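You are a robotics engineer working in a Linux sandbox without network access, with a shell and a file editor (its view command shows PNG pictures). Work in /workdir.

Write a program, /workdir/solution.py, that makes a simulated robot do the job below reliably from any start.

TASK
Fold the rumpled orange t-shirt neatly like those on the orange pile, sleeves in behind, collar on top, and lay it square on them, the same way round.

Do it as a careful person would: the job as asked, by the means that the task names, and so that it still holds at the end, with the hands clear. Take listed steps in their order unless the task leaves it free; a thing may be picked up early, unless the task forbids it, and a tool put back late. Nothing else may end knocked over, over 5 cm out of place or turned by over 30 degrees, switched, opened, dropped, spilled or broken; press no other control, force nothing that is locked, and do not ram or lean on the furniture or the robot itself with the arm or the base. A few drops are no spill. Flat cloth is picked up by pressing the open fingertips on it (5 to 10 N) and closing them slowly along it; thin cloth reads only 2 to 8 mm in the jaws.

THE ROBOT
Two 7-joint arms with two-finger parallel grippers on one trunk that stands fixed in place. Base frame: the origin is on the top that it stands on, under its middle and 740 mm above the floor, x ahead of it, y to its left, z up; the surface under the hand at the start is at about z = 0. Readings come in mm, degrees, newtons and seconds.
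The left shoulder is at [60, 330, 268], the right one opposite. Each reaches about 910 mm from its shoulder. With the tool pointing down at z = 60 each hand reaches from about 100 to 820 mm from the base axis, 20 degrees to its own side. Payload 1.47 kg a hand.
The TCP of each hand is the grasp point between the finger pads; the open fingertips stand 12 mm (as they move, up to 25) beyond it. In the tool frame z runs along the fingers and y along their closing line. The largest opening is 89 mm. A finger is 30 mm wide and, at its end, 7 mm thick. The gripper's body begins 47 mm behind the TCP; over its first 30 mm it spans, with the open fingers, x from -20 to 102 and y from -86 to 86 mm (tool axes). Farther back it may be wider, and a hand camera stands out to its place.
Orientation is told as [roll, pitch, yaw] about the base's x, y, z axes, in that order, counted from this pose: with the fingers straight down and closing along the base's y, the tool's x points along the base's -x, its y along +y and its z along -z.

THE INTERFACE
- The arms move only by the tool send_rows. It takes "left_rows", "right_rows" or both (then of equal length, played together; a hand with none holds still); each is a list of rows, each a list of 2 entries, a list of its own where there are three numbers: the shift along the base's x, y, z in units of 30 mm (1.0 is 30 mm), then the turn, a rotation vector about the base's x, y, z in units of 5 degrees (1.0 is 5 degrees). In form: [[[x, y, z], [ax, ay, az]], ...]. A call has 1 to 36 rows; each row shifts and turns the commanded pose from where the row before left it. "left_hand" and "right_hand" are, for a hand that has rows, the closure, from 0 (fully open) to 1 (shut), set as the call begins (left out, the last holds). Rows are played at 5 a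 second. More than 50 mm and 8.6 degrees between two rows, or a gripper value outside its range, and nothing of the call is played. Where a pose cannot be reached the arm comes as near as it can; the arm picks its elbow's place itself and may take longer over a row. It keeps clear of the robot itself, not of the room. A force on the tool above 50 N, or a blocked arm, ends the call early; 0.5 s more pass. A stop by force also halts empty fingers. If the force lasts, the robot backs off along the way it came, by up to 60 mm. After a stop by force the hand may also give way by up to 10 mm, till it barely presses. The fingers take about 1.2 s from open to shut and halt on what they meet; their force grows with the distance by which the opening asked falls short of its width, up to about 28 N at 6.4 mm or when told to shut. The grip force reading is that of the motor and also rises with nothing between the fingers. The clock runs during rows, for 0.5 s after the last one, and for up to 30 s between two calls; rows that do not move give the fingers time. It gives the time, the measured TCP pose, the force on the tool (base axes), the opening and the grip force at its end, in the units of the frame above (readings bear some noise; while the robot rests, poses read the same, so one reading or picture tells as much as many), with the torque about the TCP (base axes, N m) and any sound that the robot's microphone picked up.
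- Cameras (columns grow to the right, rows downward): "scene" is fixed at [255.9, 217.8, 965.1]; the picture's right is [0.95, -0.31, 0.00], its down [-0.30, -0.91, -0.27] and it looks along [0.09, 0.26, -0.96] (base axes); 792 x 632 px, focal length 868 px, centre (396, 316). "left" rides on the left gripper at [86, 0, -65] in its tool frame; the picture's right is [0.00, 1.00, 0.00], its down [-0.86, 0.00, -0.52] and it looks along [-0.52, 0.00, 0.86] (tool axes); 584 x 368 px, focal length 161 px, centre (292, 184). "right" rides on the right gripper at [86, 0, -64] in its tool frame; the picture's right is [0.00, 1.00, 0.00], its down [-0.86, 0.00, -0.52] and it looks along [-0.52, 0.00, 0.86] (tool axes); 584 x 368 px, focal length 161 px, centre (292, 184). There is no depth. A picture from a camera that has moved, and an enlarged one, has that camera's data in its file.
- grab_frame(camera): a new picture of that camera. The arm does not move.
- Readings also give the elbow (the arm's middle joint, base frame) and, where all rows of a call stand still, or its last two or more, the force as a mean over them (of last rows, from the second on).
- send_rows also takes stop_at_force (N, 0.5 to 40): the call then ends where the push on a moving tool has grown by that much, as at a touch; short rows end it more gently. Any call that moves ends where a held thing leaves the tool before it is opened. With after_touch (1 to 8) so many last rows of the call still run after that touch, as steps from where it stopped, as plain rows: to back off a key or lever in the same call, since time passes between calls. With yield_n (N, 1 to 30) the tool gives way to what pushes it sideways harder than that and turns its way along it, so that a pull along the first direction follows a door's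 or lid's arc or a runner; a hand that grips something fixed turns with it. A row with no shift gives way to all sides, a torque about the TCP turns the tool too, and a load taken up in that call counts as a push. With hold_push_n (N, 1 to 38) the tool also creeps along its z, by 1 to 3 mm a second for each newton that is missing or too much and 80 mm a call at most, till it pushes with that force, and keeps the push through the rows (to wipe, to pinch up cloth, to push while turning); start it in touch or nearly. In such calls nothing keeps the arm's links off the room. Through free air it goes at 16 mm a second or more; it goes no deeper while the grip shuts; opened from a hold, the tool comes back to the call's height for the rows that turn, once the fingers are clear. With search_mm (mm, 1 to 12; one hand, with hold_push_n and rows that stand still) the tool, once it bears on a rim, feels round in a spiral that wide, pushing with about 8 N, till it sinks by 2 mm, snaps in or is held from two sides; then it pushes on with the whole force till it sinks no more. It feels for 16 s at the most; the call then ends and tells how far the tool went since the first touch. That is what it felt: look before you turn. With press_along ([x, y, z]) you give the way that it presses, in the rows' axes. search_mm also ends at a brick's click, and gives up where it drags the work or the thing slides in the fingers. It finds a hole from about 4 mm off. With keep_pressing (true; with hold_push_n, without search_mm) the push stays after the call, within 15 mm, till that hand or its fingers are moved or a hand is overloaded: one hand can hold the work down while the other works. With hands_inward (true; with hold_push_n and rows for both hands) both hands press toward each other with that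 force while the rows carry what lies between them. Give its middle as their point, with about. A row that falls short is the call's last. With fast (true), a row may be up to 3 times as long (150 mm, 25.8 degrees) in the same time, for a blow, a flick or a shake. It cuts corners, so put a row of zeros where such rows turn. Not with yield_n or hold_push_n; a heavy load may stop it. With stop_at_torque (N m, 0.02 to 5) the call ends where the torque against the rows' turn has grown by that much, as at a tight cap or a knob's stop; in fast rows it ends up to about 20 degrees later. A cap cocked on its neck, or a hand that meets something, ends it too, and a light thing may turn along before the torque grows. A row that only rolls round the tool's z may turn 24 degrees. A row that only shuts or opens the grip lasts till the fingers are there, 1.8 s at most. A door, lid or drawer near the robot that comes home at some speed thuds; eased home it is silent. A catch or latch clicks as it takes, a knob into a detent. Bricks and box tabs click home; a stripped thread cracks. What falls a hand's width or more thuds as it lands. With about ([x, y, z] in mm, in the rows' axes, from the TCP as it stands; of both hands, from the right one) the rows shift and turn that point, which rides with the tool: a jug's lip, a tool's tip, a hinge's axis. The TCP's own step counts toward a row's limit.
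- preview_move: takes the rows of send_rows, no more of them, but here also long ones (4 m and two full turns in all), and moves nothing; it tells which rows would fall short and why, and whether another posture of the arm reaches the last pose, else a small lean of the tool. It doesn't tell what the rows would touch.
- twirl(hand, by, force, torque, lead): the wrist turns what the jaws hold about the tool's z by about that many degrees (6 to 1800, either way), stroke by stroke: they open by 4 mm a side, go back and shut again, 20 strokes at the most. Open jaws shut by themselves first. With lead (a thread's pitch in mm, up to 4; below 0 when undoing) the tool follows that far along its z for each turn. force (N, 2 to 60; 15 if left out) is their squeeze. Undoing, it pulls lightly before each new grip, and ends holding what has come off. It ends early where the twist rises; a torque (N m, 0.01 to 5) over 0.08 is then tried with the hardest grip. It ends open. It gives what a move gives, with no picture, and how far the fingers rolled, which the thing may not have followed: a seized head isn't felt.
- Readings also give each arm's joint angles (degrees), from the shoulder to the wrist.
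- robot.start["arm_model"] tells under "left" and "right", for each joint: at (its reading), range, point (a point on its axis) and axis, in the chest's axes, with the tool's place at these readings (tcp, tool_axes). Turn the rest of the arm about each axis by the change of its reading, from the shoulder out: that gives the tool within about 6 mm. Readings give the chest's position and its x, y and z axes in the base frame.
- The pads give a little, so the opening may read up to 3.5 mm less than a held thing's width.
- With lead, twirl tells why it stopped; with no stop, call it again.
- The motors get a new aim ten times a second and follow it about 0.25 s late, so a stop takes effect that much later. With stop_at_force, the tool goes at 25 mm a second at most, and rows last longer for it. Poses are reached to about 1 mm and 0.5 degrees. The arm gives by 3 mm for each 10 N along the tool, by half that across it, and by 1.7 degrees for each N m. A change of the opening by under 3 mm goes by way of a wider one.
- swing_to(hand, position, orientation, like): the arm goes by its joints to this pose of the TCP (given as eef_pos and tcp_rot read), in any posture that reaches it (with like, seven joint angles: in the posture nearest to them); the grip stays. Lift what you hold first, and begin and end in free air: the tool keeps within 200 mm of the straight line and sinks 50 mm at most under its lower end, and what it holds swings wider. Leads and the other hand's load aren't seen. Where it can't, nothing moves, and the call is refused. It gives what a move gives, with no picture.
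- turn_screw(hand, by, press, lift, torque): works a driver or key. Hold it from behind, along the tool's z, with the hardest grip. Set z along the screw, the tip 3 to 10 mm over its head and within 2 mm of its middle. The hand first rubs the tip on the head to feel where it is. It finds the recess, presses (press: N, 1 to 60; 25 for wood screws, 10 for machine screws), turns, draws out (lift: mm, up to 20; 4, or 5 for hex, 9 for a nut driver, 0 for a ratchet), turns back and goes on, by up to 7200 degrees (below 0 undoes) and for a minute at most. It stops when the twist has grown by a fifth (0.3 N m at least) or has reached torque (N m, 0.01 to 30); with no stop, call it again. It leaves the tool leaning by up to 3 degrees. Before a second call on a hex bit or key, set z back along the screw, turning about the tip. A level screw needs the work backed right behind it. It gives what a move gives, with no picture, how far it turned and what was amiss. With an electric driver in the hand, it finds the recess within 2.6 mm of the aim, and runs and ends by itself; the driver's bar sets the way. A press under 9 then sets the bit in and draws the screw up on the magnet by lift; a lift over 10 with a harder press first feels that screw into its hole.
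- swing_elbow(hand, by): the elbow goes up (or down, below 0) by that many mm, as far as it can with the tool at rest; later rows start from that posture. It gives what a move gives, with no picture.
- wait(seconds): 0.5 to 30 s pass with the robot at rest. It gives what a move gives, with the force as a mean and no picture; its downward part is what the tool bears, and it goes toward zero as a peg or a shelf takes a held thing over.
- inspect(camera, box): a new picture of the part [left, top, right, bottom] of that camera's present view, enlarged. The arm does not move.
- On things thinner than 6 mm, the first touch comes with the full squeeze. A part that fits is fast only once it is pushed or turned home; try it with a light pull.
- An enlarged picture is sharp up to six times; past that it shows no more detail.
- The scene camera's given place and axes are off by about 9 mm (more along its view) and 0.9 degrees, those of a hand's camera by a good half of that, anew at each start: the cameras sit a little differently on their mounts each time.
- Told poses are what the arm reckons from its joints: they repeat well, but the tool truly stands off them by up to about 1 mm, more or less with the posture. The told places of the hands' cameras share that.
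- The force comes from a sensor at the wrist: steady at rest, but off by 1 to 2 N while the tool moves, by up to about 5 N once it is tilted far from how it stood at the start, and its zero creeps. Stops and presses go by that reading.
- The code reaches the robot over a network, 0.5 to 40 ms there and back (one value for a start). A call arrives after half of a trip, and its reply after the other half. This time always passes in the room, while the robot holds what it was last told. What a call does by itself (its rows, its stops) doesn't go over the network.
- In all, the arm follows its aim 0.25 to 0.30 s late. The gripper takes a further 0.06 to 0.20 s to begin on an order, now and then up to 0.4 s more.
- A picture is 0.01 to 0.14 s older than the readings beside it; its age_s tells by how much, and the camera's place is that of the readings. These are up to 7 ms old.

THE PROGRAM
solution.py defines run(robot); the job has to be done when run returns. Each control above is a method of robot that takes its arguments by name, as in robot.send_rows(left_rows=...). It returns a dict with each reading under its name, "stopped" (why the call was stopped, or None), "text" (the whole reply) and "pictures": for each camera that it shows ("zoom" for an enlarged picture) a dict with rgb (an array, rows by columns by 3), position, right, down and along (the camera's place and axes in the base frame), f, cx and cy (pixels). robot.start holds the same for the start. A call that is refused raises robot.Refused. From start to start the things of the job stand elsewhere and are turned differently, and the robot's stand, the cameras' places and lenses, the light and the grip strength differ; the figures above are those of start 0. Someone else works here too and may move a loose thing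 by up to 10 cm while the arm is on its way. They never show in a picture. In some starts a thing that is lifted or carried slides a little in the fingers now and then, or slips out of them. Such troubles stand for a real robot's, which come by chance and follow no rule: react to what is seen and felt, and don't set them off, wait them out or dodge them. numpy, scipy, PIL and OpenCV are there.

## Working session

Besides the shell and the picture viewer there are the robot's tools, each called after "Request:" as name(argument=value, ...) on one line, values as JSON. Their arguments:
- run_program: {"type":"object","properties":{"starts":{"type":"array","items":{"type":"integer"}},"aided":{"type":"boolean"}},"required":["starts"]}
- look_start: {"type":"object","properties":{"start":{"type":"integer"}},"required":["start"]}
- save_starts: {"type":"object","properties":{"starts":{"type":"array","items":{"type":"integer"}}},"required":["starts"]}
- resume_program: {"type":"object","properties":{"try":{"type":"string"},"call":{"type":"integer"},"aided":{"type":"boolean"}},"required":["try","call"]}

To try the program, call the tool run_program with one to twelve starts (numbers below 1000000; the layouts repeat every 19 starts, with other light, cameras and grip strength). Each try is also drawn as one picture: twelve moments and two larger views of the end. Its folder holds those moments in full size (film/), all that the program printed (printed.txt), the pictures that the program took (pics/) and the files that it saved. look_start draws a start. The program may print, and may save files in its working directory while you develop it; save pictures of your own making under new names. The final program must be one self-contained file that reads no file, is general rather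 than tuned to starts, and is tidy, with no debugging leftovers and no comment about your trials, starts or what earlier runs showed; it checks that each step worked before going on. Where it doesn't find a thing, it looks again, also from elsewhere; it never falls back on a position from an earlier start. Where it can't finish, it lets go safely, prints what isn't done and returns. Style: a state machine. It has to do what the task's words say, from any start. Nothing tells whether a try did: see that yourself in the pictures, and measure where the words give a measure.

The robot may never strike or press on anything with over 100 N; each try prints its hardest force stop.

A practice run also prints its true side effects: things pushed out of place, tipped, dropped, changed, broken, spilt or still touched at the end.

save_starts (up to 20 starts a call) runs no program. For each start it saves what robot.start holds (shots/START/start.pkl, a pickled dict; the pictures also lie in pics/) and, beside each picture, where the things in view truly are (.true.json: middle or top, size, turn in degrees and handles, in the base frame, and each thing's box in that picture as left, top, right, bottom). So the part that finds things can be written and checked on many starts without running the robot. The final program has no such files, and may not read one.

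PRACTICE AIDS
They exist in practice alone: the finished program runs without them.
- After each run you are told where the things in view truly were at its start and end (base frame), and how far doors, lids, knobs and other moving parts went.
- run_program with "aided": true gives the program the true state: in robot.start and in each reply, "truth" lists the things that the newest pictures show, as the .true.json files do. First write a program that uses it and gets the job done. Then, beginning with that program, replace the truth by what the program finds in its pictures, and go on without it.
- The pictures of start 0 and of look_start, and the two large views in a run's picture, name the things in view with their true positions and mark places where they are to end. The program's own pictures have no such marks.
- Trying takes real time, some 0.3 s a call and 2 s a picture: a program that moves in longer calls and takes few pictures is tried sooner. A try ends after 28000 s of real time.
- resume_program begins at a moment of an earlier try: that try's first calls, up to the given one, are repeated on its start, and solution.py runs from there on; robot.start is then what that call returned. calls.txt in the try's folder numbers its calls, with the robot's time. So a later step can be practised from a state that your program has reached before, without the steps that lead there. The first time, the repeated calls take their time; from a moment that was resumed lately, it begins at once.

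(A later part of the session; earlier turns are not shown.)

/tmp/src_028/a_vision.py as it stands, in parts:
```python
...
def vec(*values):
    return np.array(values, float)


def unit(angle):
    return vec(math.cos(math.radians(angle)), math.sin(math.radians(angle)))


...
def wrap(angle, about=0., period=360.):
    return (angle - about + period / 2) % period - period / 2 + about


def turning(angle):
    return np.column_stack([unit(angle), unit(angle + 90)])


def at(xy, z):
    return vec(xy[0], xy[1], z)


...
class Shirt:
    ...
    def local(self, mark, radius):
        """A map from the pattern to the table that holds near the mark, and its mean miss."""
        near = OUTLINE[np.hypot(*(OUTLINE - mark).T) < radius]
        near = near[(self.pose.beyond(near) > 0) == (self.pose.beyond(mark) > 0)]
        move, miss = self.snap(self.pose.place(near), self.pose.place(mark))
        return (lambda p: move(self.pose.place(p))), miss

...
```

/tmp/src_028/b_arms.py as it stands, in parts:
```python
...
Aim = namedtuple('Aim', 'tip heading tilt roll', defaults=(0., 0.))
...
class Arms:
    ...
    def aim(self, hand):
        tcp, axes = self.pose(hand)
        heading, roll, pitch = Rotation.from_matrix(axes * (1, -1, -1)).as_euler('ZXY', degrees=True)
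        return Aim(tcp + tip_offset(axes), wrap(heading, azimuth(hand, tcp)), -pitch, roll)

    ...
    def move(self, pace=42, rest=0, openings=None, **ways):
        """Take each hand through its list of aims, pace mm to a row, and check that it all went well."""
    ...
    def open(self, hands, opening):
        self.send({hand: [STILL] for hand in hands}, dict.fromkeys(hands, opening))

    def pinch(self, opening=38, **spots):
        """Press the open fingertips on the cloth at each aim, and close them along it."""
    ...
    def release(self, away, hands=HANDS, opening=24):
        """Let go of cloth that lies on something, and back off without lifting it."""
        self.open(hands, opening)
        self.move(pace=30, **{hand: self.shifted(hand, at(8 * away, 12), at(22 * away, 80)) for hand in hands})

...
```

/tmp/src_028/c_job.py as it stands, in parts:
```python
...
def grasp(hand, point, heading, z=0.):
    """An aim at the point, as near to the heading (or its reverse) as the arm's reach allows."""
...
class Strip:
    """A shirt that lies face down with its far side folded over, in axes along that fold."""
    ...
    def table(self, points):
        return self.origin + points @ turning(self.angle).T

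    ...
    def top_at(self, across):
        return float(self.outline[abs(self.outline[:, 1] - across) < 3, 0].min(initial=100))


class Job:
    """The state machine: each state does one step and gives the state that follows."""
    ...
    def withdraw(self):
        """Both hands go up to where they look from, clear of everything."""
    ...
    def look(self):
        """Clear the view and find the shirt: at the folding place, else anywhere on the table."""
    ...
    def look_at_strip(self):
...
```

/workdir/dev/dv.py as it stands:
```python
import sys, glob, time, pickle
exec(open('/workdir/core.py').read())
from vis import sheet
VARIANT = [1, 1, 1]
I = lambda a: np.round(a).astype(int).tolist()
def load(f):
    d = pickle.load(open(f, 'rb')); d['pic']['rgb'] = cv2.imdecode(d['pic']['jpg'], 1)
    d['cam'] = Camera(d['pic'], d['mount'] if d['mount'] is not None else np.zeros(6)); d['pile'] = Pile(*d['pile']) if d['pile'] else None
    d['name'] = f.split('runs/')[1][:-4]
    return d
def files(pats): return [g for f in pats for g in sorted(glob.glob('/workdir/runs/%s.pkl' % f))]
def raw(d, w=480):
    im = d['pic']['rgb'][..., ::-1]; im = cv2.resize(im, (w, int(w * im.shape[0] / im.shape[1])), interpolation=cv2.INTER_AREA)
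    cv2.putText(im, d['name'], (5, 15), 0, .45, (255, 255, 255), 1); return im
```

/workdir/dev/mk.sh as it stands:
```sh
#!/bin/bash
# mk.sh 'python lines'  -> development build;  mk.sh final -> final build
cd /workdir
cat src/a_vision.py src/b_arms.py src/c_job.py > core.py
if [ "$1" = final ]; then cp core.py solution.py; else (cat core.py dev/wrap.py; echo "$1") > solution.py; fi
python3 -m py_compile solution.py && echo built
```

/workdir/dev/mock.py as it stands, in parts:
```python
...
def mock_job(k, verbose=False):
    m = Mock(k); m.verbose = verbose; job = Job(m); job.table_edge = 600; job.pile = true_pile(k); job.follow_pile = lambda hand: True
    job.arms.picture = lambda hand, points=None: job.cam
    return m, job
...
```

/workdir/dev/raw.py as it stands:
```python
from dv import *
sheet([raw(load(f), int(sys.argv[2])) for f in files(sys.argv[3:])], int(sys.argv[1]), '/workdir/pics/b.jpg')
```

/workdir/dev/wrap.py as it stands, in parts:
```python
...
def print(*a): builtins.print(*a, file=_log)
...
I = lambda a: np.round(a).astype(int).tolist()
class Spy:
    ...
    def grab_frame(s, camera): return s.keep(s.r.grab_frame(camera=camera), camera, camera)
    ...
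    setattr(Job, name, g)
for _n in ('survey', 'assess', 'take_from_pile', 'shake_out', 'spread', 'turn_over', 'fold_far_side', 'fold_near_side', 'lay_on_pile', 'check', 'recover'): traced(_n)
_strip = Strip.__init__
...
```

```bash
cd /workdir/runs; sed -n '/== fold_far_side (after call 99)/,/== take_from_pile/p' 028_start1/log.txt | cut -c1-220; grep -h "pile \[" 028*/log.txt | cut -c1-80
```

```text
== fold_far_side (after call 99)
   grip [[338, 214], [313, 640], [100, 38], [100, 468]] 93
#100 1724r 231.2s | L [313, 640, 33] F[0.0, 0.4, 0.6] w37.7 ex125 | R [339, 222, 33] F[0.3, -0.4, 0.1] w37.7 ex58 
#101 1737r 232.7s | L [313, 641, 27] F[-1.0, -0.6, 6.8] w38.0 ex130 | R [339, 224, 26] F[0.1, -2.1, 6.4] w38.0 ex57 hold_push_n
#102 1797r 238.3s | L [314, 641, 28] F[-0.7, -0.6, 5.9] w6.0 ex129 | R [340, 224, 27] F[1.0, -1.2, 6.2] w3.9 ex57 hold_push_n
#103 1826r 241.5s | L [185, 634, 443] F[0.6, -0.2, 0.1] w3.6 ex28 | R [200, 229, 445] F[-0.2, -0.5, -0.6] w3.6 ex65 
#104 1840r 243.5s | L [185, 654, 442] F[0.6, -1.7, -0.1] w3.6 ex38 | R [201, 209, 445] F[-0.3, 0.9, -0.3] w3.6 ex62 stop_at_force
#105 1886r 248.9s | L [570, 671, 35] F[0.5, -0.2, 0.9] w3.6 ex247 | R [586, 232, 38] F[0.0, -0.1, 0.0] w3.6 ex205 
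#106 1904r 250.8s | L [570, 671, 35] F[0.4, 0.0, 0.1] w23.7 ex247 | R [586, 232, 38] F[0.1, -0.3, 0.1] w23.7 ex205 
#107 1912r 252.2s | L [591, 671, 115] F[0.1, 0.1, -0.3] w23.7 ex241 | R [607, 228, 118] F[0.1, -0.4, 0.0] w23.7 ex210 
== fold_near_side (after call 107)
#108 1915r 255.3s | L [440, 500, 590] F[-0.2, -0.1, -0.1] w88.9 ex47 | R [368, -74, 345] F[0.0, -0.6, 0.0] w88.9 ex107 
#109 picture 109_fold_near_side_right
#110 picture 110_fold_near_side_left
   strip angle 93.4 wav 1.7 collar 108.1 miss 2.3 len 494 widths [333, 361, 293, 290, 288, 285]
#111 1923r 259.1s | L [307, 646, 32] F[0.0, -0.1, 0.4] w35.9 ex122 | R [239, 294, 35] F[0.2, -0.3, -0.1] w35.6 ex42 
#112 1935r 260.6s | L [308, 647, 27] F[-0.1, 0.1, 4.8] w36.4 ex125 | R [239, 300, 28] F[0.2, -1.3, 4.9] w35.9 ex43 hold_push_n
#113 1952r 262.2s | L [309, 647, 27] F[0.7, -0.6, 5.9] w2.3 ex124 | R [240, 300, 29] F[0.4, -1.3, 6.0] w2.3 ex43 hold_push_n
#114 2008r 267.9s | L [448, 654, 39] F[0.7, 0.1, 0.5] w2.3 ex324 | R [495, 302, 49] F[0.2, -0.5, -0.1] w2.3 ex174 
#115 2020r 269.1s | L [448, 654, 39] F[0.5, 0.2, 0.4] w21.3 ex325 | R [495, 302, 49] F[0.1, -0.4, -0.1] w20.3 ex174 
#116 2031r 270.6s | L [490, 662, 121] F[1.0, -0.1, 0.0] w21.3 ex324 | R [520, 288, 120] F[0.1, -0.2, 0.2] w20.3 ex183 
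== lay_on_pile (after call 116)
#117 2036r 273.8s | L [439, 500, 590] F[-0.2, -0.1, -0.1] w88.9 ex25 | R [368, -73, 344] F[-0.1, -0.5, 0.0] w88.9 ex93 
#118 picture 118_lay_on_pile_right
#119 picture 119_lay_on_pile_left
   strip angle 93.3 wav 2.1 collar 114.2 miss 2.3 len 487 widths [226, 215, 213, 211, 215, 212]
#120 2041r 277.6s | L [586, 241, 323] F[0.3, -0.1, 0.3] w88.9 ex162 | R [376, 176, 226] F[0.5, -0.2, 0.4] w88.9 ex91 
#121 2046r 279.7s | L [584, 241, 37] F[0.1, 0.4, -0.3] w53.6 ex227 | R [395, 235, 38] F[0.5, 0.2, 0.4] w54.1 ex117 
#122 2059r 281.3s | L [585, 241, 26] F[-1.2, -0.3, 4.4] w54.1 ex232 | R [398, 236, 27] F[-0.4, -0.5, 4.2] w54.1 ex118 hold_push_n
#123 2090r 284.0s | L [586, 241, 29] F[-0.9, 0.7, 5.8] w4.7 ex232 | R [398, 237, 30] F[0.4, 1.1, 6.1] w4.7 ex118 hold_push_n
#124 2139r 288.5s | L [486, 252, 543] F[-1.8, -3.1, -0.3] w4.4 ex106 | R [375, 89, 539] F[2.6, 2.8, -0.5] w4.4 ex94 
#125 2167r 291.6s | L [217, 34, 541] F[0.2, -0.7, -0.2] w4.4 ex57 | R [273, -143, 544] F[-0.2, -0.1, -0.2] w4.4 ex94 
#126 2177r 292.8s swing right [94, -467, 530] [42, -436, 545] 
#127 2187r 293.9s | L [195, 14, 541] F[0.8, -1.0, 0.0] w4.4 ex55 | R [265, -163, 544] F[-0.4, 0.4, -0.4] w4.4 ex38 
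#128 picture 128_lay_on_pile_left
#129 2237r 299.3s | L [538, 153, 272] F[0.1, -0.7, -0.1] w4.4 ex134 | R [609, -24, 275] F[-0.2, 0.3, -0.1] w4.4 ex221 
#130 2288r 303.6s | L [244, 33, 100] F[0.8, -1.3, 0.2] w4.4 ex63 | R [317, -143, 101] F[0.0, 1.0, 0.4] w4.7 ex62 
#131 2301r 304.8s | L [244, 33, 99] F[0.0, -0.2, 0.0] w21.6 ex63 | R [316, -143, 101] F[-0.2, -0.3, 0.1] w21.6 ex62 
#132 2316r 306.4s | L [205, 17, 137] F[0.0, -0.3, 0.0] w21.6 ex51 | R [278, -162, 139] F[0.1, -0.5, 0.2] w21.6 ex5 
#133 2323r 307.6s swing right [5, -494, 511] [-27, -426, 536] 
#134 2325r 308.7s | L [202, 16, 191] F[0.4, -0.1, -0.1] w21.6 ex40 | R [280, -170, 192] F[0.0, -0.6, 0.1] w21.6 ex-40 
== check (after call 134)
#135 2328r 311.5s | L [313, 192, 283] F[0.5, 0.0, -0.1] w21.6 ex11 
#136 2329r 312.6s swing left [11, 495, 511] [-26, 451, 526] 
#137 2330r 315.0s | L [401, 331, 352] F[-0.1, 0.0, -0.2] w21.6 ex1 
#138 2332r 317.3s | L [439, 499, 590] F[0.0, -0.3, -0.1] w88.9 ex32 | R [367, -74, 345] F[0.1, -0.6, 0.1] w88.9 ex57 
#139 picture 139_check_right
   score 0.96 shift [-23.  -5.] turn -1.5 body [104. 110.] reach [109. 116.] ends [132. 119.]
#140 2335r 319.4s swing left [33, 444, 542] [41, 333, 565] 
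#141 2338r 322.5s | L [408, 320, 103] F[-0.2, -0.2, 0.1] w88.9 ex11 
#142 picture 142_side_left
#143 2340r 324.3s | L [415, 309, 275] F[0.3, -0.4, 0.0] w88.9 ex-53 
#144 2342r 326.6s | L [439, 500, 590] F[-0.1, -0.2, -0.4] w88.9 ex42 | R [368, -74, 346] F[0.0, -0.3, 0.3] w88.9 ex57 
   PASSED
== take_from_pile (after call 144)
   pile [320.8  51.1] [-14.  219.8 195.8  38.5] edge 598.0 {'left': [0.98, -1.08
   pile [347.1 -30.8] [ 22.1 220.5 196.5  48.8] edge 600.0 {'left': [1.17, 0.74,
   pile [339.4 104.4] [ -9.5 222.5 198.2  49.7] edge 597.0 {'left': [1.44, -3.37
   pile [334.   43.9] [ 11.3 221.6 197.4  44.9] edge 599.0 {'left': [4.01, -6.69
   pile [315.6  69.5] [ 23.4 220.2 196.4  56.4] edge 603.0 {'left': [0.08, 2.24,
   pile [356.5  88.8] [  1.  217.5 193.7  51. ] edge 598.0 {'left': [-1.34, -1.2
   pile [342.3 -28.7] [ 11.3 220.2 196.3  48.3] edge 600.0 {'left': [2.04, 1.28,
   pile [316.5  44.7] [ 21.  216.9 193.2  45. ] edge 599.0 {'left': [-0.95, 1.59
   pile [319.1  56.6] [ 23.4 225.5 201.2  53.4] edge 598.0 {'left': [-0.08, -3.3
   pile [358.7  79.3] [  8.5 218.1 194.5  48.2] edge 604.0 {'left': [-1.2, -0.38
   pile [307.2 -72.2] [-28.1 217.3 193.7  48.6] edge 601.0 {'left': [2.32, -1.37
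   pile [357.4  42.8] [-26.6 221.7 196.5  40.5] edge 602.0 {'left': [3.99, -5.36
```

```bash
cd /workdir/dev; cat > j1.py <<'E'

def bottom_at(self, across):
    return float(self.outline[abs(self.outline[:, 1] - across) < 3, 0].max(initial=0))
Strip.bottom_at = bottom_at
def snap(job, *cams):
    if hasattr(job.arms.robot, 'grab_frame'):
        for c in cams: job.arms.robot.grab_frame(camera=c)
def fold_in_half(self):
    arms = self.arms
    shirt, strip = self.look_at_strip()
    self.axes_of = (strip.origin, strip.angle)
    start = strip.table(vec(strip.bottom_at(16) - 14, 16))
    end = strip.table(vec(strip.top_at(16) + 10, 16))
    heading = strip.angle - 90
    arms.pinch(46, left=Aim(at(start, 0), heading))
    arms.move(pace=26, left=[Aim(at(start + share * (end - start), z), heading)
                             for share, z in ((.03, 40), (.3, 150), (.6, 150), (.9, 65), (1, 22))])
    arms.release(-unit(strip.angle), ['left'])
    return self.lay_on_pile
Job.fold_in_half = fold_in_half
PATH = [[(90, 375), (-30, 280)], [(-135, 205)], [(-90, 175), (-30, 135)], [(0, 120), (60, 65)], [(88, 28)]]
def pair(self, middle, axis, apart, rolls=(0, 0)):
    half = at(apart / 2 * unit(axis), 0)
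    return Aim(middle + half, axis, 0, rolls[0]), Aim(middle - half, axis, 0, rolls[1])
def both(self, pace, pairs, **kw):
    self.arms.move(pace=pace, left=[p[0] for p in pairs], right=[p[1] for p in pairs], **kw)
def lay_on_pile(self):
    arms = self.arms
    shirt = self.look()
    strip = Strip.__new__(Strip); strip.origin, strip.angle = self.axes_of; strip.outline = strip.local(shirt.outline)
    s0, s1 = strip.top_at(14) + 17, min(strip.bottom_at(14) - 20, 235)
    print('   pinch s', s0, s1, strip.bottom_at(14))
    top, bottom = strip.table(vec(s0, 12)), strip.table(vec(s1, 12))
    arms.pinch(right=grasp('right', top, strip.angle, 6), left=grasp('left', bottom, strip.angle, 6))
    apart, middle, pile = s1 - s0, (top + bottom) / 2, self.pile
    back = unit(strip.angle + 90)
    both(self, 32, [pair(self, at(middle + 20 * back, 100), 80, apart), pair(self, at(middle + 110 * back, 420), 75, apart)], rest=2)
    snap(self, 'right', 'scene')
    def station(q, h, rolls=(0, 0)):
        return pair(self, at(pile.centre + turning(pile.angle) @ vec(-118 + s0 + apart / 2, q), pile.top + h), pile.angle, apart, rolls)
    both(self, 32, [pair(self, vec(420, 240, pile.top + 420), 40, apart), station(110, 410)], rest=2)
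    snap(self, 'right', 'scene')
    for leg in PATH:
        both(self, 20, [station(*p) for p in leg])
        snap(self, 'right')
    self.placings += 1
    arms.release(unit(pile.angle + 90))
    return self.check
Job.lay_on_pile = lay_on_pile
E
cat > mj.py <<'E'
from mock import *
import mock, dv
from ov import *
exec(open(sys.argv[1]).read())
d = load('/workdir/runs/028_start1/110_fold_near_side_left.pkl')
for k in range(19):
    m, job = mock_job(k, False); job.cam = d['cam']; pile = job.pile; job.axis = d['axis']
    job.pile = d['pile']; shirt = job.look(); job.look = lambda: (job.withdraw(), shirt)[1]; job.pile = pile
    out = []
    for name in ('fold_in_half', 'lay_on_pile'):
        m.worst = {}; getattr(job, name)(); out.append(dict(m.worst))
    print(k, I(pile.centre), pile.angle, out[1], I(job.arms.aim('right')[1:]), I(job.arms.aim('left')[1:]))
E
./mk.sh "" ; python mj.py j1.py | grep -v "pinch s"
```

```text
built
0 [322, 51] -14.0 {'lex': 18, 'lreach': 55, 'lj7': 93, 'lj6': 70, 'rex': 5, 'rreach': 36, 'rj7': 82, 'rj6': 72, 'gap': -30, 'post': -17} [-14, 0, 0] [-14, 0, 0]
1 [346, -30] 23.0 {'lex': 16, 'lreach': 43, 'lj7': 96, 'lj6': 70, 'rex': 0, 'rreach': 41, 'rj7': 88, 'rj6': 70, 'gap': 38, 'post': 109} [23, 0, 0] [23, 0, 0]
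2 [315, 46] 22.0 {'lex': 5, 'lreach': 56, 'lj7': 94, 'lj6': 70, 'rex': 19, 'rreach': 41, 'rj7': 89, 'rj6': 72, 'gap': 40, 'post': 69} [22, 0, 0] [22, 0, 0]
3 [358, -52] -12.0 {'lex': 25, 'lreach': 41, 'lj7': 86, 'lj6': 70, 'rex': 14, 'rreach': 42, 'rj7': 90, 'rj6': 71, 'gap': -32, 'post': 103} [-12, 0, 0] [-12, 0, 0]
4 [317, 57] 24.0 {'lex': -8, 'lreach': 56, 'lj7': 92, 'lj6': 70, 'rex': 27, 'rreach': 42, 'rj7': 89, 'rj6': 73, 'gap': 36, 'post': 63} [24, 0, 0] [24, 0, 0]
5 [358, 79] 10.0 {'lex': 27, 'lreach': 57, 'lj7': 84, 'lj6': 70, 'rex': 32, 'rreach': 41, 'rj7': 91, 'rj6': 77, 'gap': -4, 'post': 46} [10, 0, 0] [10, 0, 0]
6 [310, -71] -28.0 {'lex': 18, 'lreach': 41, 'lj7': 95, 'lj6': 70, 'rex': -11, 'rreach': 41, 'rj7': 87, 'rj6': 70, 'gap': -83, 'post': 99} [-28, 0, 0] [-28, 0, 0]
7 [316, -56] 22.0 {'lex': 20, 'lreach': 42, 'lj7': 92, 'lj6': 70, 'rex': -11, 'rreach': 42, 'rj7': 85, 'rj6': 70, 'gap': 38, 'post': 93} [22, 0, 0] [22, 0, 0]
8 [343, 21] -12.0 {'lex': 19, 'lreach': 42, 'lj7': 94, 'lj6': 70, 'rex': 22, 'rreach': 39, 'rj7': 89, 'rj6': 76, 'gap': -20, 'post': 32} [-12, 0, 0] [-12, 0, 0]
9 [360, 43] -26.0 {'lex': 21, 'lreach': 42, 'lj7': 91, 'lj6': 70, 'rex': 32, 'rreach': 25, 'rj7': 77, 'rj6': 70, 'gap': -67, 'post': -27} [-26, 0, 0] [-26, 0, 0]
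10 [313, 26] 19.0 {'lex': 18, 'lreach': 56, 'lj7': 95, 'lj6': 70, 'rex': -2, 'rreach': 42, 'rj7': 87, 'rj6': 71, 'gap': 38, 'post': 77} [19, 0, 0] [19, 0, 0]
11 [356, 24] -17.0 {'lex': 21, 'lreach': 42, 'lj7': 93, 'lj6': 70, 'rex': 23, 'rreach': 37, 'rj7': 86, 'rj6': 76, 'gap': -29, 'post': 17} [-17, 0, 0] [-17, 0, 0]
12 [341, 105] -9.0 {'lex': 24, 'lreach': 56, 'lj7': 88, 'lj6': 70, 'rex': 42, 'rreach': 35, 'rj7': 83, 'rj6': 80, 'gap': -36, 'post': -45} [-9, 0, 0] [-9, 0, 0]
13 [333, 44] 12.0 {'lex': 28, 'lreach': 56, 'lj7': 83, 'lj6': 70, 'rex': 19, 'rreach': 42, 'rj7': 89, 'rj6': 77, 'gap': 8, 'post': 65} [12, 0, 0] [12, 0, 0]
14 [354, 44] 16.0 {'lex': 17, 'lreach': 56, 'lj7': 95, 'lj6': 70, 'rex': 19, 'rreach': 41, 'rj7': 89, 'rj6': 77, 'gap': 31, 'post': 80} [16, 0, 0] [16, 0, 0]
15 [349, 18] -22.0 {'lex': 19, 'lreach': 43, 'lj7': 93, 'lj6': 70, 'rex': 18, 'rreach': 36, 'rj7': 81, 'rj6': 72, 'gap': -38, 'post': 4} [-22, 0, 0] [-22, 0, 0]
16 [314, 68] 24.0 {'lex': -5, 'lreach': 55, 'lj7': 96, 'lj6': 70, 'rex': 36, 'rreach': 41, 'rj7': 90, 'rj6': 76, 'gap': 40, 'post': 53} [24, 0, 0] [24, 0, 0]
17 [356, 89] 2.0 {'lex': 24, 'lreach': 56, 'lj7': 87, 'lj6': 70, 'rex': 44, 'rreach': 38, 'rj7': 91, 'rj6': 78, 'gap': -18, 'post': 15} [2, 0, 0] [2, 0, 0]
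18 [342, -29] 12.0 {'lex': 24, 'lreach': 41, 'lj7': 88, 'lj6': 70, 'rex': 8, 'rreach': 41, 'rj7': 89, 'rj6': 71, 'gap': 36, 'post': 105} [12, 0, 0] [12, 0, 0]
```

```bash
cd /workdir/dev; cat > mkj.sh <<'E'
#!/bin/bash
# mkj.sh patchfile 'python lines'
cd /workdir
cat src/a_vision.py src/b_arms.py src/c_job.py > core.py
(cat core.py dev/$1 dev/wrap.py; echo "$2") > solution.py
python3 -m py_compile solution.py && echo built
E
chmod +x mkj.sh; sed -i "s/'fold_near_side', 'lay_on_pile', 'check', 'recover'): traced(_n)/'fold_near_side', 'fold_in_half', 'lay_on_pile', 'lay_again', 'check', 'recover'):\n    if hasattr(Job, _n): traced(_n)/" wrap.py
./mkj.sh j1.py "RESUME = ('028_start1', 'fold_in_half', {}); CALL0 = 107; SIDE_VIEW = 1; VERBOSE = True; STOP_AT = lambda name, job: name in ('take_from_pile', 'recover')"
```

```text
built
```

Request:
resume_program(try="028_start1", call=107, aided=true)

```text
start 1: the program ran to its end; ended at 321 s after 46 calls; force stops 0; side effects: none; picture: runs/029_start1/film.png
truly, at the start (base frame, mm): orange t-shirt middle [392.0, 481.0, 35.0], its own corners (two of the hem, then the upper outer ends) [[397.0, 562.0, 2.0], [415.0, 486.0, 1.0], [294.0, 464.0, 1.0], [465.0, 542.0, 3.0]], the middle of its top edge [339.0, 390.0, 2.0], 17% lying open; folded orange t-shirt middle [346.0, -26.0, 40.0], turned 114.0 degrees; folded orange t-shirt middle [338.0, -35.0, 19.0], turned 111.0 degrees; shirt board middle [342.0, -30.0, 5.0], turned 113.0 degrees
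truly, at the end (base frame, mm): orange t-shirt middle [412.0, 8.0, 53.0], its own corners (two of the hem, then the upper outer ends) [[270.0, -76.0, 52.0], [207.0, -5.0, 54.0], [511.0, -46.0, 19.0], [391.0, 103.0, 30.0]], the middle of its top edge [504.0, -60.0, 15.0], 33% lying open; folded orange t-shirt middle [346.0, -26.0, 40.0], turned 114.0 degrees; folded orange t-shirt middle [338.0, -35.0, 19.0], turned 111.0 degrees; shirt board middle [342.0, -30.0, 5.0], turned 113.0 degrees
```

```bash
cd /workdir/dev; cut -c1-200 ../runs/029_start1/log.txt; python raw.py 4 600 '029*/*_left' '029*/*lay*_right' '029*/*scene' '029*/*check*'
```

```text
== fold_in_half (after call 107)
#108 3r 255.4s | L [439, 500, 590] F[-0.2, -0.2, -0.1] w88.9 ex48 | R [368, -73, 345] F[-0.1, -0.5, -0.2] w88.9 ex107 
     truth [[306, 666, 2], [528, 677, 19], [461, 298, 11], [238, 289, 2]] neck [502, 206, 2] 0.78
#109 picture 109_fold_in_half_right
#110 picture 110_fold_in_half_left
   strip angle 93.4 wav 1.6 collar 108.1 miss 2.2 len 494 widths [333, 361, 292, 290, 288, 285]
#111 9r 259.8s | L [569, 676, 32] F[0.3, 0.2, 0.5] w46.0 ex253 
     truth [[306, 666, 2], [528, 677, 19], [461, 298, 11], [238, 289, 2]] neck [502, 206, 2] 0.79
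#112 16r 261.3s | L [570, 677, 28] F[-1.3, -0.2, 5.6] w46.3 ex254 hold_push_n
     truth [[306, 666, 2], [529, 677, 19], [461, 298, 11], [238, 289, 2]] neck [502, 206, 2] 0.79
#113 23r 262.9s | L [571, 676, 29] F[0.9, -0.6, 5.5] w3.9 ex254 hold_push_n
     truth [[307, 676, 2], [539, 684, 30], [467, 310, 11], [245, 293, 3]] neck [509, 219, 2] 0.78
#114 51r 268.4s | L [593, 227, 42] F[-0.3, 0.4, 0.3] w3.9 ex247 
     truth [[497, 459, 12], [558, 220, 44], [470, 295, 5], [246, 295, 3]] neck [506, 206, 2] 0.42
#115 56r 269.6s | L [592, 227, 41] F[0.0, -0.2, 0.2] w23.9 ex247 
     truth [[496, 459, 12], [558, 210, 39], [470, 296, 5], [246, 295, 3]] neck [507, 207, 2] 0.42
#116 61r 270.9s | L [594, 205, 122] F[0.1, 0.0, 0.5] w23.9 ex216 
     truth [[496, 459, 12], [551, 194, 7], [470, 296, 5], [246, 295, 3]] neck [506, 207, 2] 0.42
== lay_on_pile (after call 116)
#117 63r 274.3s | L [439, 501, 590] F[-0.2, -0.2, 0.0] w88.9 ex39 | R [368, -74, 345] F[0.1, -0.4, 0.2] w88.4 ex106 
     truth [[496, 459, 12], [551, 194, 7], [470, 296, 5], [246, 295, 3]] neck [506, 207, 2] 0.42
#118 picture 118_lay_on_pile_right
#119 picture 119_lay_on_pile_left
   pinch s 17.93115491642599 219.34256368642588 239.34256368642588
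#120 69r 278.2s | L [588, 410, 38] F[0.6, -0.1, 0.8] w38.0 ex238 | R [600, 208, 41] F[0.3, -0.5, -0.2] w38.0 ex229 
     truth [[497, 460, 12], [552, 194, 8], [470, 296, 5], [246, 295, 3]] neck [506, 207, 2] 0.42
#121 76r 279.8s | L [590, 410, 34] F[-0.9, 0.0, 4.3] w38.5 ex242 | R [602, 215, 31] F[0.5, -0.9, 2.0] w38.0 ex233 hold_push_n
     truth [[497, 460, 12], [554, 196, 8], [470, 296, 5], [246, 295, 3]] neck [507, 207, 2] 0.42
#122 112r 285.4s | L [590, 411, 34] F[-1.6, 0.2, 6.0] w7.3 ex241 | R [602, 217, 30] F[0.5, -0.3, 5.2] w3.1 ex234 hold_push_n
     truth [[509, 459, 11], [569, 197, 10], [481, 296, 5], [258, 295, 3]] neck [521, 208, 2] 0.42
#123 132r 289.3s | L [510, 400, 439] F[-0.2, -0.3, -0.4] w6.5 ex113 | R [458, 204, 441] F[0.4, -0.1, -0.2] w3.1 ex116 
     truth [[404, 257, 181], [452, 192, 380], [538, 453, 233], [478, 403, 48]] neck [544, 415, 168] 0.11
#124 picture 124_lay_on_pile_right
#125 picture 125_lay_on_pile_scene
#126 150r 293.0s | L [398, 109, 483] F[-1.4, -0.5, -0.8] w6.5 ex67 | R [213, 34, 482] F[2.1, 0.4, 0.0] w3.1 ex-19 
     truth [[210, 99, 204], [193, 20, 423], [464, 123, 276], [391, 151, 89]] neck [436, 99, 209] 0.13
#127 picture 127_lay_on_pile_right
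#128 picture 128_lay_on_pile_scene
#129 159r 294.4s | L [413, 76, 434] F[-1.9, -0.8, -0.7] w6.5 ex74 | R [226, 1, 435] F[2.5, 0.5, 0.1] w3.1 ex-59 
     truth [[230, 45, 154], [208, -15, 377], [478, 87, 228], [392, 118, 41]] neck [449, 59, 161] 0.12
#130 166r 295.9s swing right [-59, -274, 535] [6, -340, 561] 
#131 176r 297.8s | L [452, -21, 352] F[-1.6, -0.6, -0.5] w6.5 ex153 | R [266, -96, 352] F[2.2, 0.4, 0.2] w3.1 ex-47 
     truth [[271, -57, 71], [248, -112, 294], [505, 3, 143], [394, 103, 32]] neck [488, -47, 80] 0.17
#132 picture 132_lay_on_pile_right
#133 187r 299.8s | L [490, -119, 276] F[-5.2, -2.1, -0.5] w6.5 ex232 | R [300, -196, 279] F[5.1, 1.6, 0.3] w3.1 ex-38 
     truth [[270, -77, 56], [278, -208, 222], [508, -69, 66], [394, 105, 33]] neck [497, -75, 11] 0.29
#134 picture 134_lay_on_pile_right
#135 199r 301.8s | L [454, -20, 207] F[-2.3, -1.2, 0.0] w6.5 ex167 | R [265, -97, 207] F[2.7, 0.8, 0.3] w3.1 ex-37 
     truth [[271, -79, 59], [247, -108, 148], [509, -58, 12], [394, 105, 33]] neck [496, -72, 11] 0.26
#136 picture 136_lay_on_pile_right
#137 213r 303.8s | L [419, 64, 137] F[-1.8, -0.9, -0.1] w6.5 ex117 | R [231, -13, 136] F[1.9, 0.3, 0.2] w3.1 ex24 
     truth [[270, -76, 52], [216, -31, 83], [509, -54, 15], [392, 103, 32]] neck [499, -67, 11] 0.3
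#138 picture 138_lay_on_pile_right
#139 222r 305.0s | L [408, 89, 99] F[-0.8, -1.2, 0.5] w6.5 ex122 | R [221, 13, 100] F[1.2, 0.1, 0.3] w3.1 ex59 
     truth [[270, -76, 52], [209, -12, 62], [511, -44, 20], [390, 102, 31]] neck [504, -60, 15] 0.3
#140 picture 140_lay_on_pile_right
#141 231r 306.2s | L [408, 89, 99] F[0.0, -0.4, 0.2] w23.7 ex120 | R [221, 13, 100] F[0.2, -0.3, 0.1] w23.9 ex59 
     truth [[270, -76, 52], [206, -7, 62], [511, -46, 19], [391, 103, 30]] neck [504, -60, 15] 0.31
#142 238r 307.6s | L [399, 108, 180] F[0.1, -0.4, 0.0] w23.7 ex50 | R [212, 33, 181] F[0.1, -0.1, 0.3] w23.9 ex27 
     truth [[270, -76, 52], [207, -5, 54], [511, -46, 19], [391, 103, 30]] neck [504, -60, 15] 0.33
== check (after call 142)
#143 241r 309.6s | L [401, 330, 353] F[-0.2, 0.2, 0.6] w23.7 ex-22 
     truth [[270, -76, 52], [207, -5, 54], [511, -46, 19], [391, 103, 30]] neck [504, -60, 15] 0.33
#144 244r 312.8s | L [439, 499, 589] F[-0.2, -0.3, -0.1] w88.9 ex40 | R [368, -74, 345] F[0.0, -0.3, 0.3] w88.9 ex37 
     truth [[270, -76, 52], [207, -5, 54], [511, -46, 19], [391, 103, 30]] neck [504, -60, 15] 0.33
#145 picture 145_check_right
check: the print does not show smooth on top
#146 246r 316.1s | L [409, 320, 104] F[-0.1, -0.1, 0.7] w88.9 ex9 
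     truth [[270, -76, 52], [207, -5, 54], [511, -46, 19], [391, 103, 30]] neck [504, -60, 15] 0.33
#147 picture 147_side_left
#148 248r 317.7s | L [414, 310, 274] F[-0.1, 0.1, -0.1] w88.9 ex-52 
     truth [[270, -76, 52], [207, -5, 54], [511, -46, 19], [391, 103, 30]] neck [504, -60, 15] 0.33
#149 249r 320.1s | L [440, 499, 590] F[-0.2, 0.0, 0.1] w88.9 ex41 | R [368, -74, 345] F[0.2, -0.4, 0.2] w88.9 ex39 
     truth [[270, -76, 52], [207, -5, 54], [511, -46, 19], [391, 103, 30]] neck [504, -60, 15] 0.33
== take_from_pile (after call 149)
stopping
#150 249r 321.0s | L [440, 499, 590] F[-0.1, -0.1, 0.2] w88.9 ex40 | R [368, -74, 345] F[0.1, -0.5, 0.2] w88.9 ex39 
     truth [[270, -76, 52], [207, -5, 54], [511, -46, 19], [391, 103, 30]] neck [504, -60, 15] 0.33
#151 picture 151_take_from_pile_right
#152 picture 152_take_from_pile_left
#153 picture 153_take_from_pile_left
The shirt lies folded on the pile.
```

View /workdir/pics/b.jpg

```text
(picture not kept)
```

```bash
cd /workdir/dev; python - <<'E'
s=open('j1.py').read()
s=s.replace("end = strip.table(vec(strip.top_at(16) + 10, 16))","end = strip.table(vec(strip.top_at(16) + 38, 20)); self.shoulder = strip.top_at(14)")
s=s.replace("s0, s1 = strip.top_at(14) + 17, min(strip.bottom_at(14) - 20, 235)","s0, s1 = self.shoulder + 20, min(strip.bottom_at(14) - 20, 245)")
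s=s.replace("strip.table(vec(s0, 12)), strip.table(vec(s1, 12))","strip.table(vec(s0, 14)), strip.table(vec(s1, 14))")
s=s.replace("arms.pinch(right=grasp","arms.pinch(44, right=grasp")
s=s.replace("snap(self, 'right', 'scene')","snap(self, 'right')")
open('j1.py','w').write(s)
E
./mkj.sh j1.py "RESUME = ('028_start1', 'fold_in_half', {}); CALL0 = 107; SIDE_VIEW = 1; VERBOSE = True; STOP_AT = lambda name, job: name in ('take_from_pile', 'recover')"
```

```text
built
```

Request:
resume_program(try="028_start1", call=107, aided=true)

```text
start 1: the program ran to its end; ended at 319 s after 45 calls; force stops 0; side effects: none; picture: runs/030_start1/film.png
truly, at the start (base frame, mm): orange t-shirt middle [392.0, 481.0, 35.0], its own corners (two of the hem, then the upper outer ends) [[397.0, 562.0, 2.0], [415.0, 486.0, 1.0], [294.0, 464.0, 1.0], [465.0, 542.0, 3.0]], the middle of its top edge [339.0, 390.0, 2.0], 17% lying open; folded orange t-shirt middle [346.0, -26.0, 40.0], turned 114.0 degrees; folded orange t-shirt middle [338.0, -35.0, 19.0], turned 111.0 degrees; shirt board middle [342.0, -30.0, 5.0], turned 113.0 degrees
truly, at the end (base frame, mm): orange t-shirt middle [368.0, 7.0, 59.0], its own corners (two of the hem, then the upper outer ends) [[288.0, -50.0, 54.0], [234.0, 5.0, 55.0], [346.0, -52.0, 68.0], [346.0, 62.0, 51.0]], the middle of its top edge [264.0, -66.0, 52.0], 28% lying open; folded orange t-shirt middle [346.0, -26.0, 40.0], turned 114.0 degrees; folded orange t-shirt middle [338.0, -35.0, 19.0], turned 111.0 degrees; shirt board middle [342.0, -30.0, 5.0], turned 113.0 degrees
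```

```bash
cd /workdir/dev; cut -c1-200 ../runs/030_start1/log.txt | head -75; python raw.py 4 560 '030*/*lay*_left' '030*/*lay*_right' '030*/*side*' '030*/*check*'
```

```text
== fold_in_half (after call 107)
#108 3r 255.4s | L [440, 500, 590] F[-0.2, -0.3, 0.1] w88.9 ex50 | R [368, -73, 345] F[-0.1, -0.5, -0.2] w88.9 ex108 
     truth [[306, 666, 2], [528, 677, 19], [461, 298, 11], [238, 289, 2]] neck [502, 206, 2] 0.78
#109 picture 109_fold_in_half_right
#110 picture 110_fold_in_half_left
   strip angle 93.4 wav 1.6 collar 108.1 miss 2.2 len 494 widths [333, 361, 292, 290, 288, 285]
#111 9r 259.6s | L [568, 676, 32] F[0.0, 0.4, 0.3] w46.0 ex252 
     truth [[306, 666, 2], [528, 677, 19], [461, 298, 11], [238, 289, 2]] neck [502, 206, 2] 0.79
#112 15r 261.2s | L [569, 676, 28] F[-1.4, -0.3, 5.8] w46.3 ex253 hold_push_n
     truth [[306, 666, 2], [530, 677, 19], [461, 298, 11], [238, 289, 2]] neck [502, 206, 2] 0.79
#113 21r 262.7s | L [570, 676, 29] F[0.6, -0.4, 5.7] w3.9 ex252 hold_push_n
     truth [[307, 676, 2], [544, 683, 22], [467, 311, 11], [246, 294, 3]] neck [509, 219, 2] 0.78
#114 44r 267.9s | L [588, 254, 41] F[0.2, 0.3, 1.0] w3.9 ex241 
     truth [[488, 480, 10], [563, 254, 40], [469, 302, 10], [246, 294, 3]] neck [506, 211, 2] 0.44
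#115 50r 269.1s | L [588, 254, 41] F[0.0, -0.2, 0.3] w23.9 ex241 
     truth [[488, 481, 10], [560, 247, 43], [469, 303, 11], [246, 294, 3]] neck [506, 211, 2] 0.44
#116 55r 270.4s | L [588, 232, 120] F[0.3, -0.2, -0.4] w23.9 ex209 
     truth [[488, 481, 10], [550, 223, 17], [469, 303, 10], [246, 294, 3]] neck [506, 211, 2] 0.44
== lay_on_pile (after call 116)
#117 58r 273.6s | L [440, 500, 590] F[0.0, -0.3, -0.2] w88.9 ex43 | R [368, -74, 345] F[-0.1, -0.5, 0.0] w88.9 ex107 
     truth [[488, 481, 10], [550, 223, 17], [469, 303, 10], [246, 294, 3]] neck [506, 211, 2] 0.44
#118 picture 118_lay_on_pile_right
#119 picture 119_lay_on_pile_left
   pinch s 46.87239929028513 235.36001109489968 255.36001109489968
#120 64r 277.5s | L [586, 425, 39] F[0.1, 0.0, 0.5] w43.9 ex238 | R [597, 234, 40] F[0.2, -0.4, 0.1] w43.9 ex226 
     truth [[488, 481, 10], [551, 223, 17], [469, 303, 10], [246, 294, 3]] neck [506, 211, 2] 0.44
#121 72r 279.1s | L [586, 426, 32] F[0.0, -0.3, 5.5] w44.5 ex241 | R [598, 242, 32] F[0.5, -1.0, 2.2] w43.9 ex230 hold_push_n
     truth [[488, 481, 10], [553, 225, 16], [469, 303, 10], [246, 294, 3]] neck [507, 212, 2] 0.44
#122 94r 281.6s | L [587, 426, 34] F[-1.0, -0.7, 6.8] w8.3 ex241 | R [599, 245, 32] F[-0.5, -1.2, 5.8] w6.0 ex231 hold_push_n
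     truth [[502, 482, 10], [564, 228, 15], [480, 304, 11], [257, 299, 3]] neck [519, 214, 2] 0.42
#123 126r 285.8s | L [505, 416, 440] F[-0.2, -1.2, -0.4] w7.5 ex107 | R [456, 231, 440] F[0.7, 0.9, -0.3] w6.0 ex111 
     truth [[404, 262, 178], [442, 222, 376], [477, 303, 288], [471, 341, 59]] neck [450, 221, 315] 0.1
#124 picture 124_lay_on_pile_right
#125 152r 289.6s | L [412, 113, 482] F[-3.9, -1.7, -0.6] w7.3 ex79 | R [241, 43, 482] F[4.5, 1.2, 0.0] w6.0 ex11 
     truth [[231, 112, 208], [214, 38, 422], [297, 63, 332], [334, 91, 98]] neck [218, 38, 351] 0.09
#126 picture 126_lay_on_pile_right
#127 161r 291.4s | L [444, 41, 399] F[-4.4, -2.1, -0.5] w7.3 ex113 | R [270, -29, 400] F[5.0, 1.4, 0.3] w6.0 ex-57 
     truth [[264, 23, 124], [245, -34, 340], [328, -10, 250], [347, 63, 51]] neck [250, -38, 268] 0.09
#128 172r 293.0s swing right [-57, -276, 536] [18, -360, 561] 
#129 181r 294.4s | L [466, -15, 351] F[-4.6, -2.0, -0.7] w7.3 ex160 | R [292, -85, 352] F[5.2, 1.4, 0.1] w6.0 ex-6 
     truth [[280, -16, 81], [267, -89, 292], [348, -62, 202], [347, 62, 53]] neck [270, -91, 220] 0.13
#130 picture 130_lay_on_pile_right
#131 195r 296.4s | L [506, -112, 278] F[-6.4, -2.5, -0.7] w7.3 ex235 | R [331, -183, 278] F[6.3, 2.2, 0.3] w6.0 ex-25 
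     truth [[292, -64, 72], [305, -182, 219], [378, -136, 130], [348, 61, 54]] neck [302, -172, 148] 0.24
#132 picture 132_lay_on_pile_right
#133 211r 298.3s | L [468, -14, 206] F[-5.5, -2.7, -0.4] w7.3 ex174 | R [292, -86, 207] F[6.0, 1.9, 0.2] w6.0 ex3 
     truth [[293, -69, 72], [270, -93, 147], [366, -100, 71], [348, 61, 54]] neck [283, -122, 84] 0.2
#134 picture 134_lay_on_pile_right
#135 226r 300.3s | L [435, 70, 137] F[-4.8, -2.3, -0.6] w7.3 ex129 | R [260, -2, 137] F[5.2, 1.6, 0.5] w6.0 ex56 
     truth [[288, -50, 54], [240, -15, 79], [350, -59, 68], [348, 61, 53]] neck [267, -74, 54] 0.22
#136 picture 136_lay_on_pile_right
#137 237r 301.7s | L [423, 94, 100] F[-4.8, -2.6, 0.8] w7.3 ex129 | R [248, 24, 100] F[5.2, 1.1, 1.5] w6.0 ex81 
     truth [[288, -50, 54], [235, -1, 52], [346, -53, 68], [346, 62, 51]] neck [265, -67, 52] 0.24
#138 picture 138_lay_on_pile_right
#139 254r 304.1s | L [421, 93, 100] F[0.0, -0.3, 0.2] w23.9 ex128 | R [249, 24, 100] F[0.1, -0.2, 0.3] w23.9 ex81 
     truth [[288, -50, 54], [238, 0, 52], [346, -53, 68], [346, 62, 51]] neck [265, -66, 52] 0.24
#140 263r 305.4s | L [417, 117, 181] F[0.2, -0.1, -0.3] w23.9 ex61 | R [237, 44, 179] F[0.2, -0.6, 0.1] w23.9 ex57 
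     truth [[288, -50, 54], [234, 5, 55], [346, -52, 68], [346, 62, 51]] neck [264, -66, 52] 0.28
== check (after call 140)
#141 267r 307.6s | L [400, 330, 353] F[0.1, -0.7, 0.2] w23.9 ex-24 
     truth [[288, -50, 54], [234, 5, 55], [346, -52, 68], [346, 62, 51]] neck [264, -66, 52] 0.28
#142 269r 310.8s | L [440, 500, 589] F[0.2, 0.1, 0.1] w88.9 ex40 | R [368, -74, 345] F[0.1, -0.4, 0.5] w88.4 ex44 
     truth [[288, -50, 54], [234, 5, 55], [346, -52, 68], [346, 62, 51]] neck [264, -66, 52] 0.28
#143 picture 143_check_right
   score 0.96 shift [13. -6.] turn 3.0 body [ 84. 120.] reach [ 92. 133.] ends [109. 145.]
check: it lies off the pile
#144 273r 314.1s | L [408, 319, 104] F[-0.2, -0.4, 0.1] w88.9 ex8 
     truth [[288, -50, 54], [234, 5, 55], [346, -52, 68], [346, 62, 51]] neck [264, -66, 52] 0.28
#145 picture 145_side_left
#146 274r 315.6s | L [414, 310, 274] F[-0.1, -0.1, 0.0] w88.9 ex-53 
     truth [[288, -50, 54], [234, 5, 55], [346, -52, 68], [346, 62, 51]] neck [264, -66, 52] 0.28
#147 276r 318.0s | L [440, 498, 590] F[0.0, -0.3, -0.1] w88.9 ex43 | R [368, -74, 345] F[0.1, -0.5, 0.2] w88.4 ex46 
     truth [[288, -50, 54], [234, 5, 55], [346, -52, 68], [346, 62, 51]] neck [264, -66, 52] 0.28
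== take_from_pile (after call 147)
stopping
```

View /workdir/pics/b.jpg

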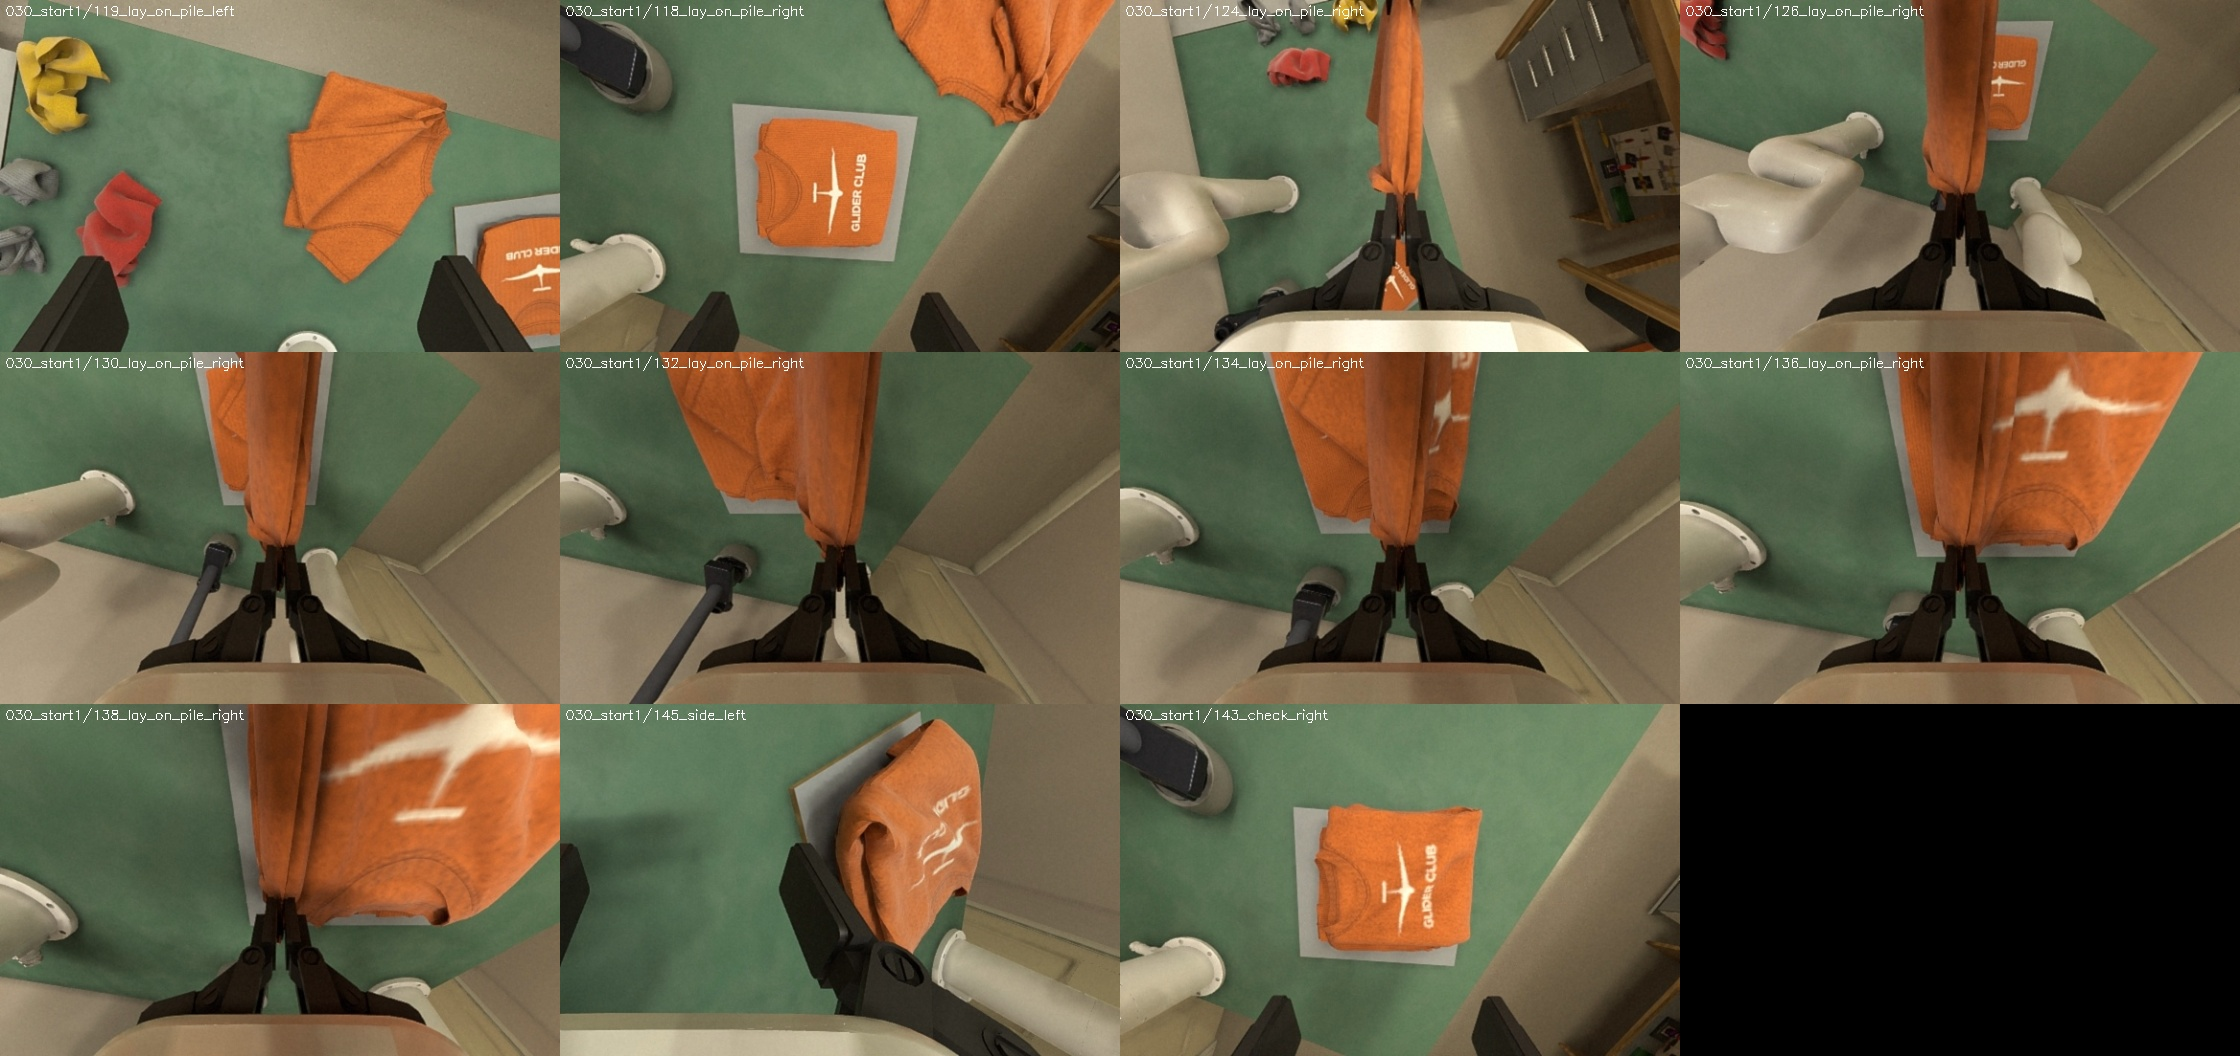

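```bash
cd /workdir/dev; python fin.py 2 0.5 '030*/*check_right' '028_start1/139*'; cp ../pics/b.jpg ../pics/c.jpg; python raw.py 2 1000 '030*/*side*' '030*/119*'
```

```text
030_start1/143_check_right pile est [-1, -5] -1.9 49  H[-63, 2, 54] H[-90, 74, 55] S[-11, -24, 68] S[36, 80, 51] N[-91, -3, 52] box [[149, -69], [128, 123], [-82, 118], [-86, -84]] top 84
028_start1/139_check_right pile est [-1, -5] -1.9 49  H[-81, -1, 60] H[-93, 70, 60] S[-21, 48, 58] S[-39, -47, 68] N[-123, -6, 50] box [[113, -110], [115, 104], [-114, 100], [-116, -109]] top 84
```

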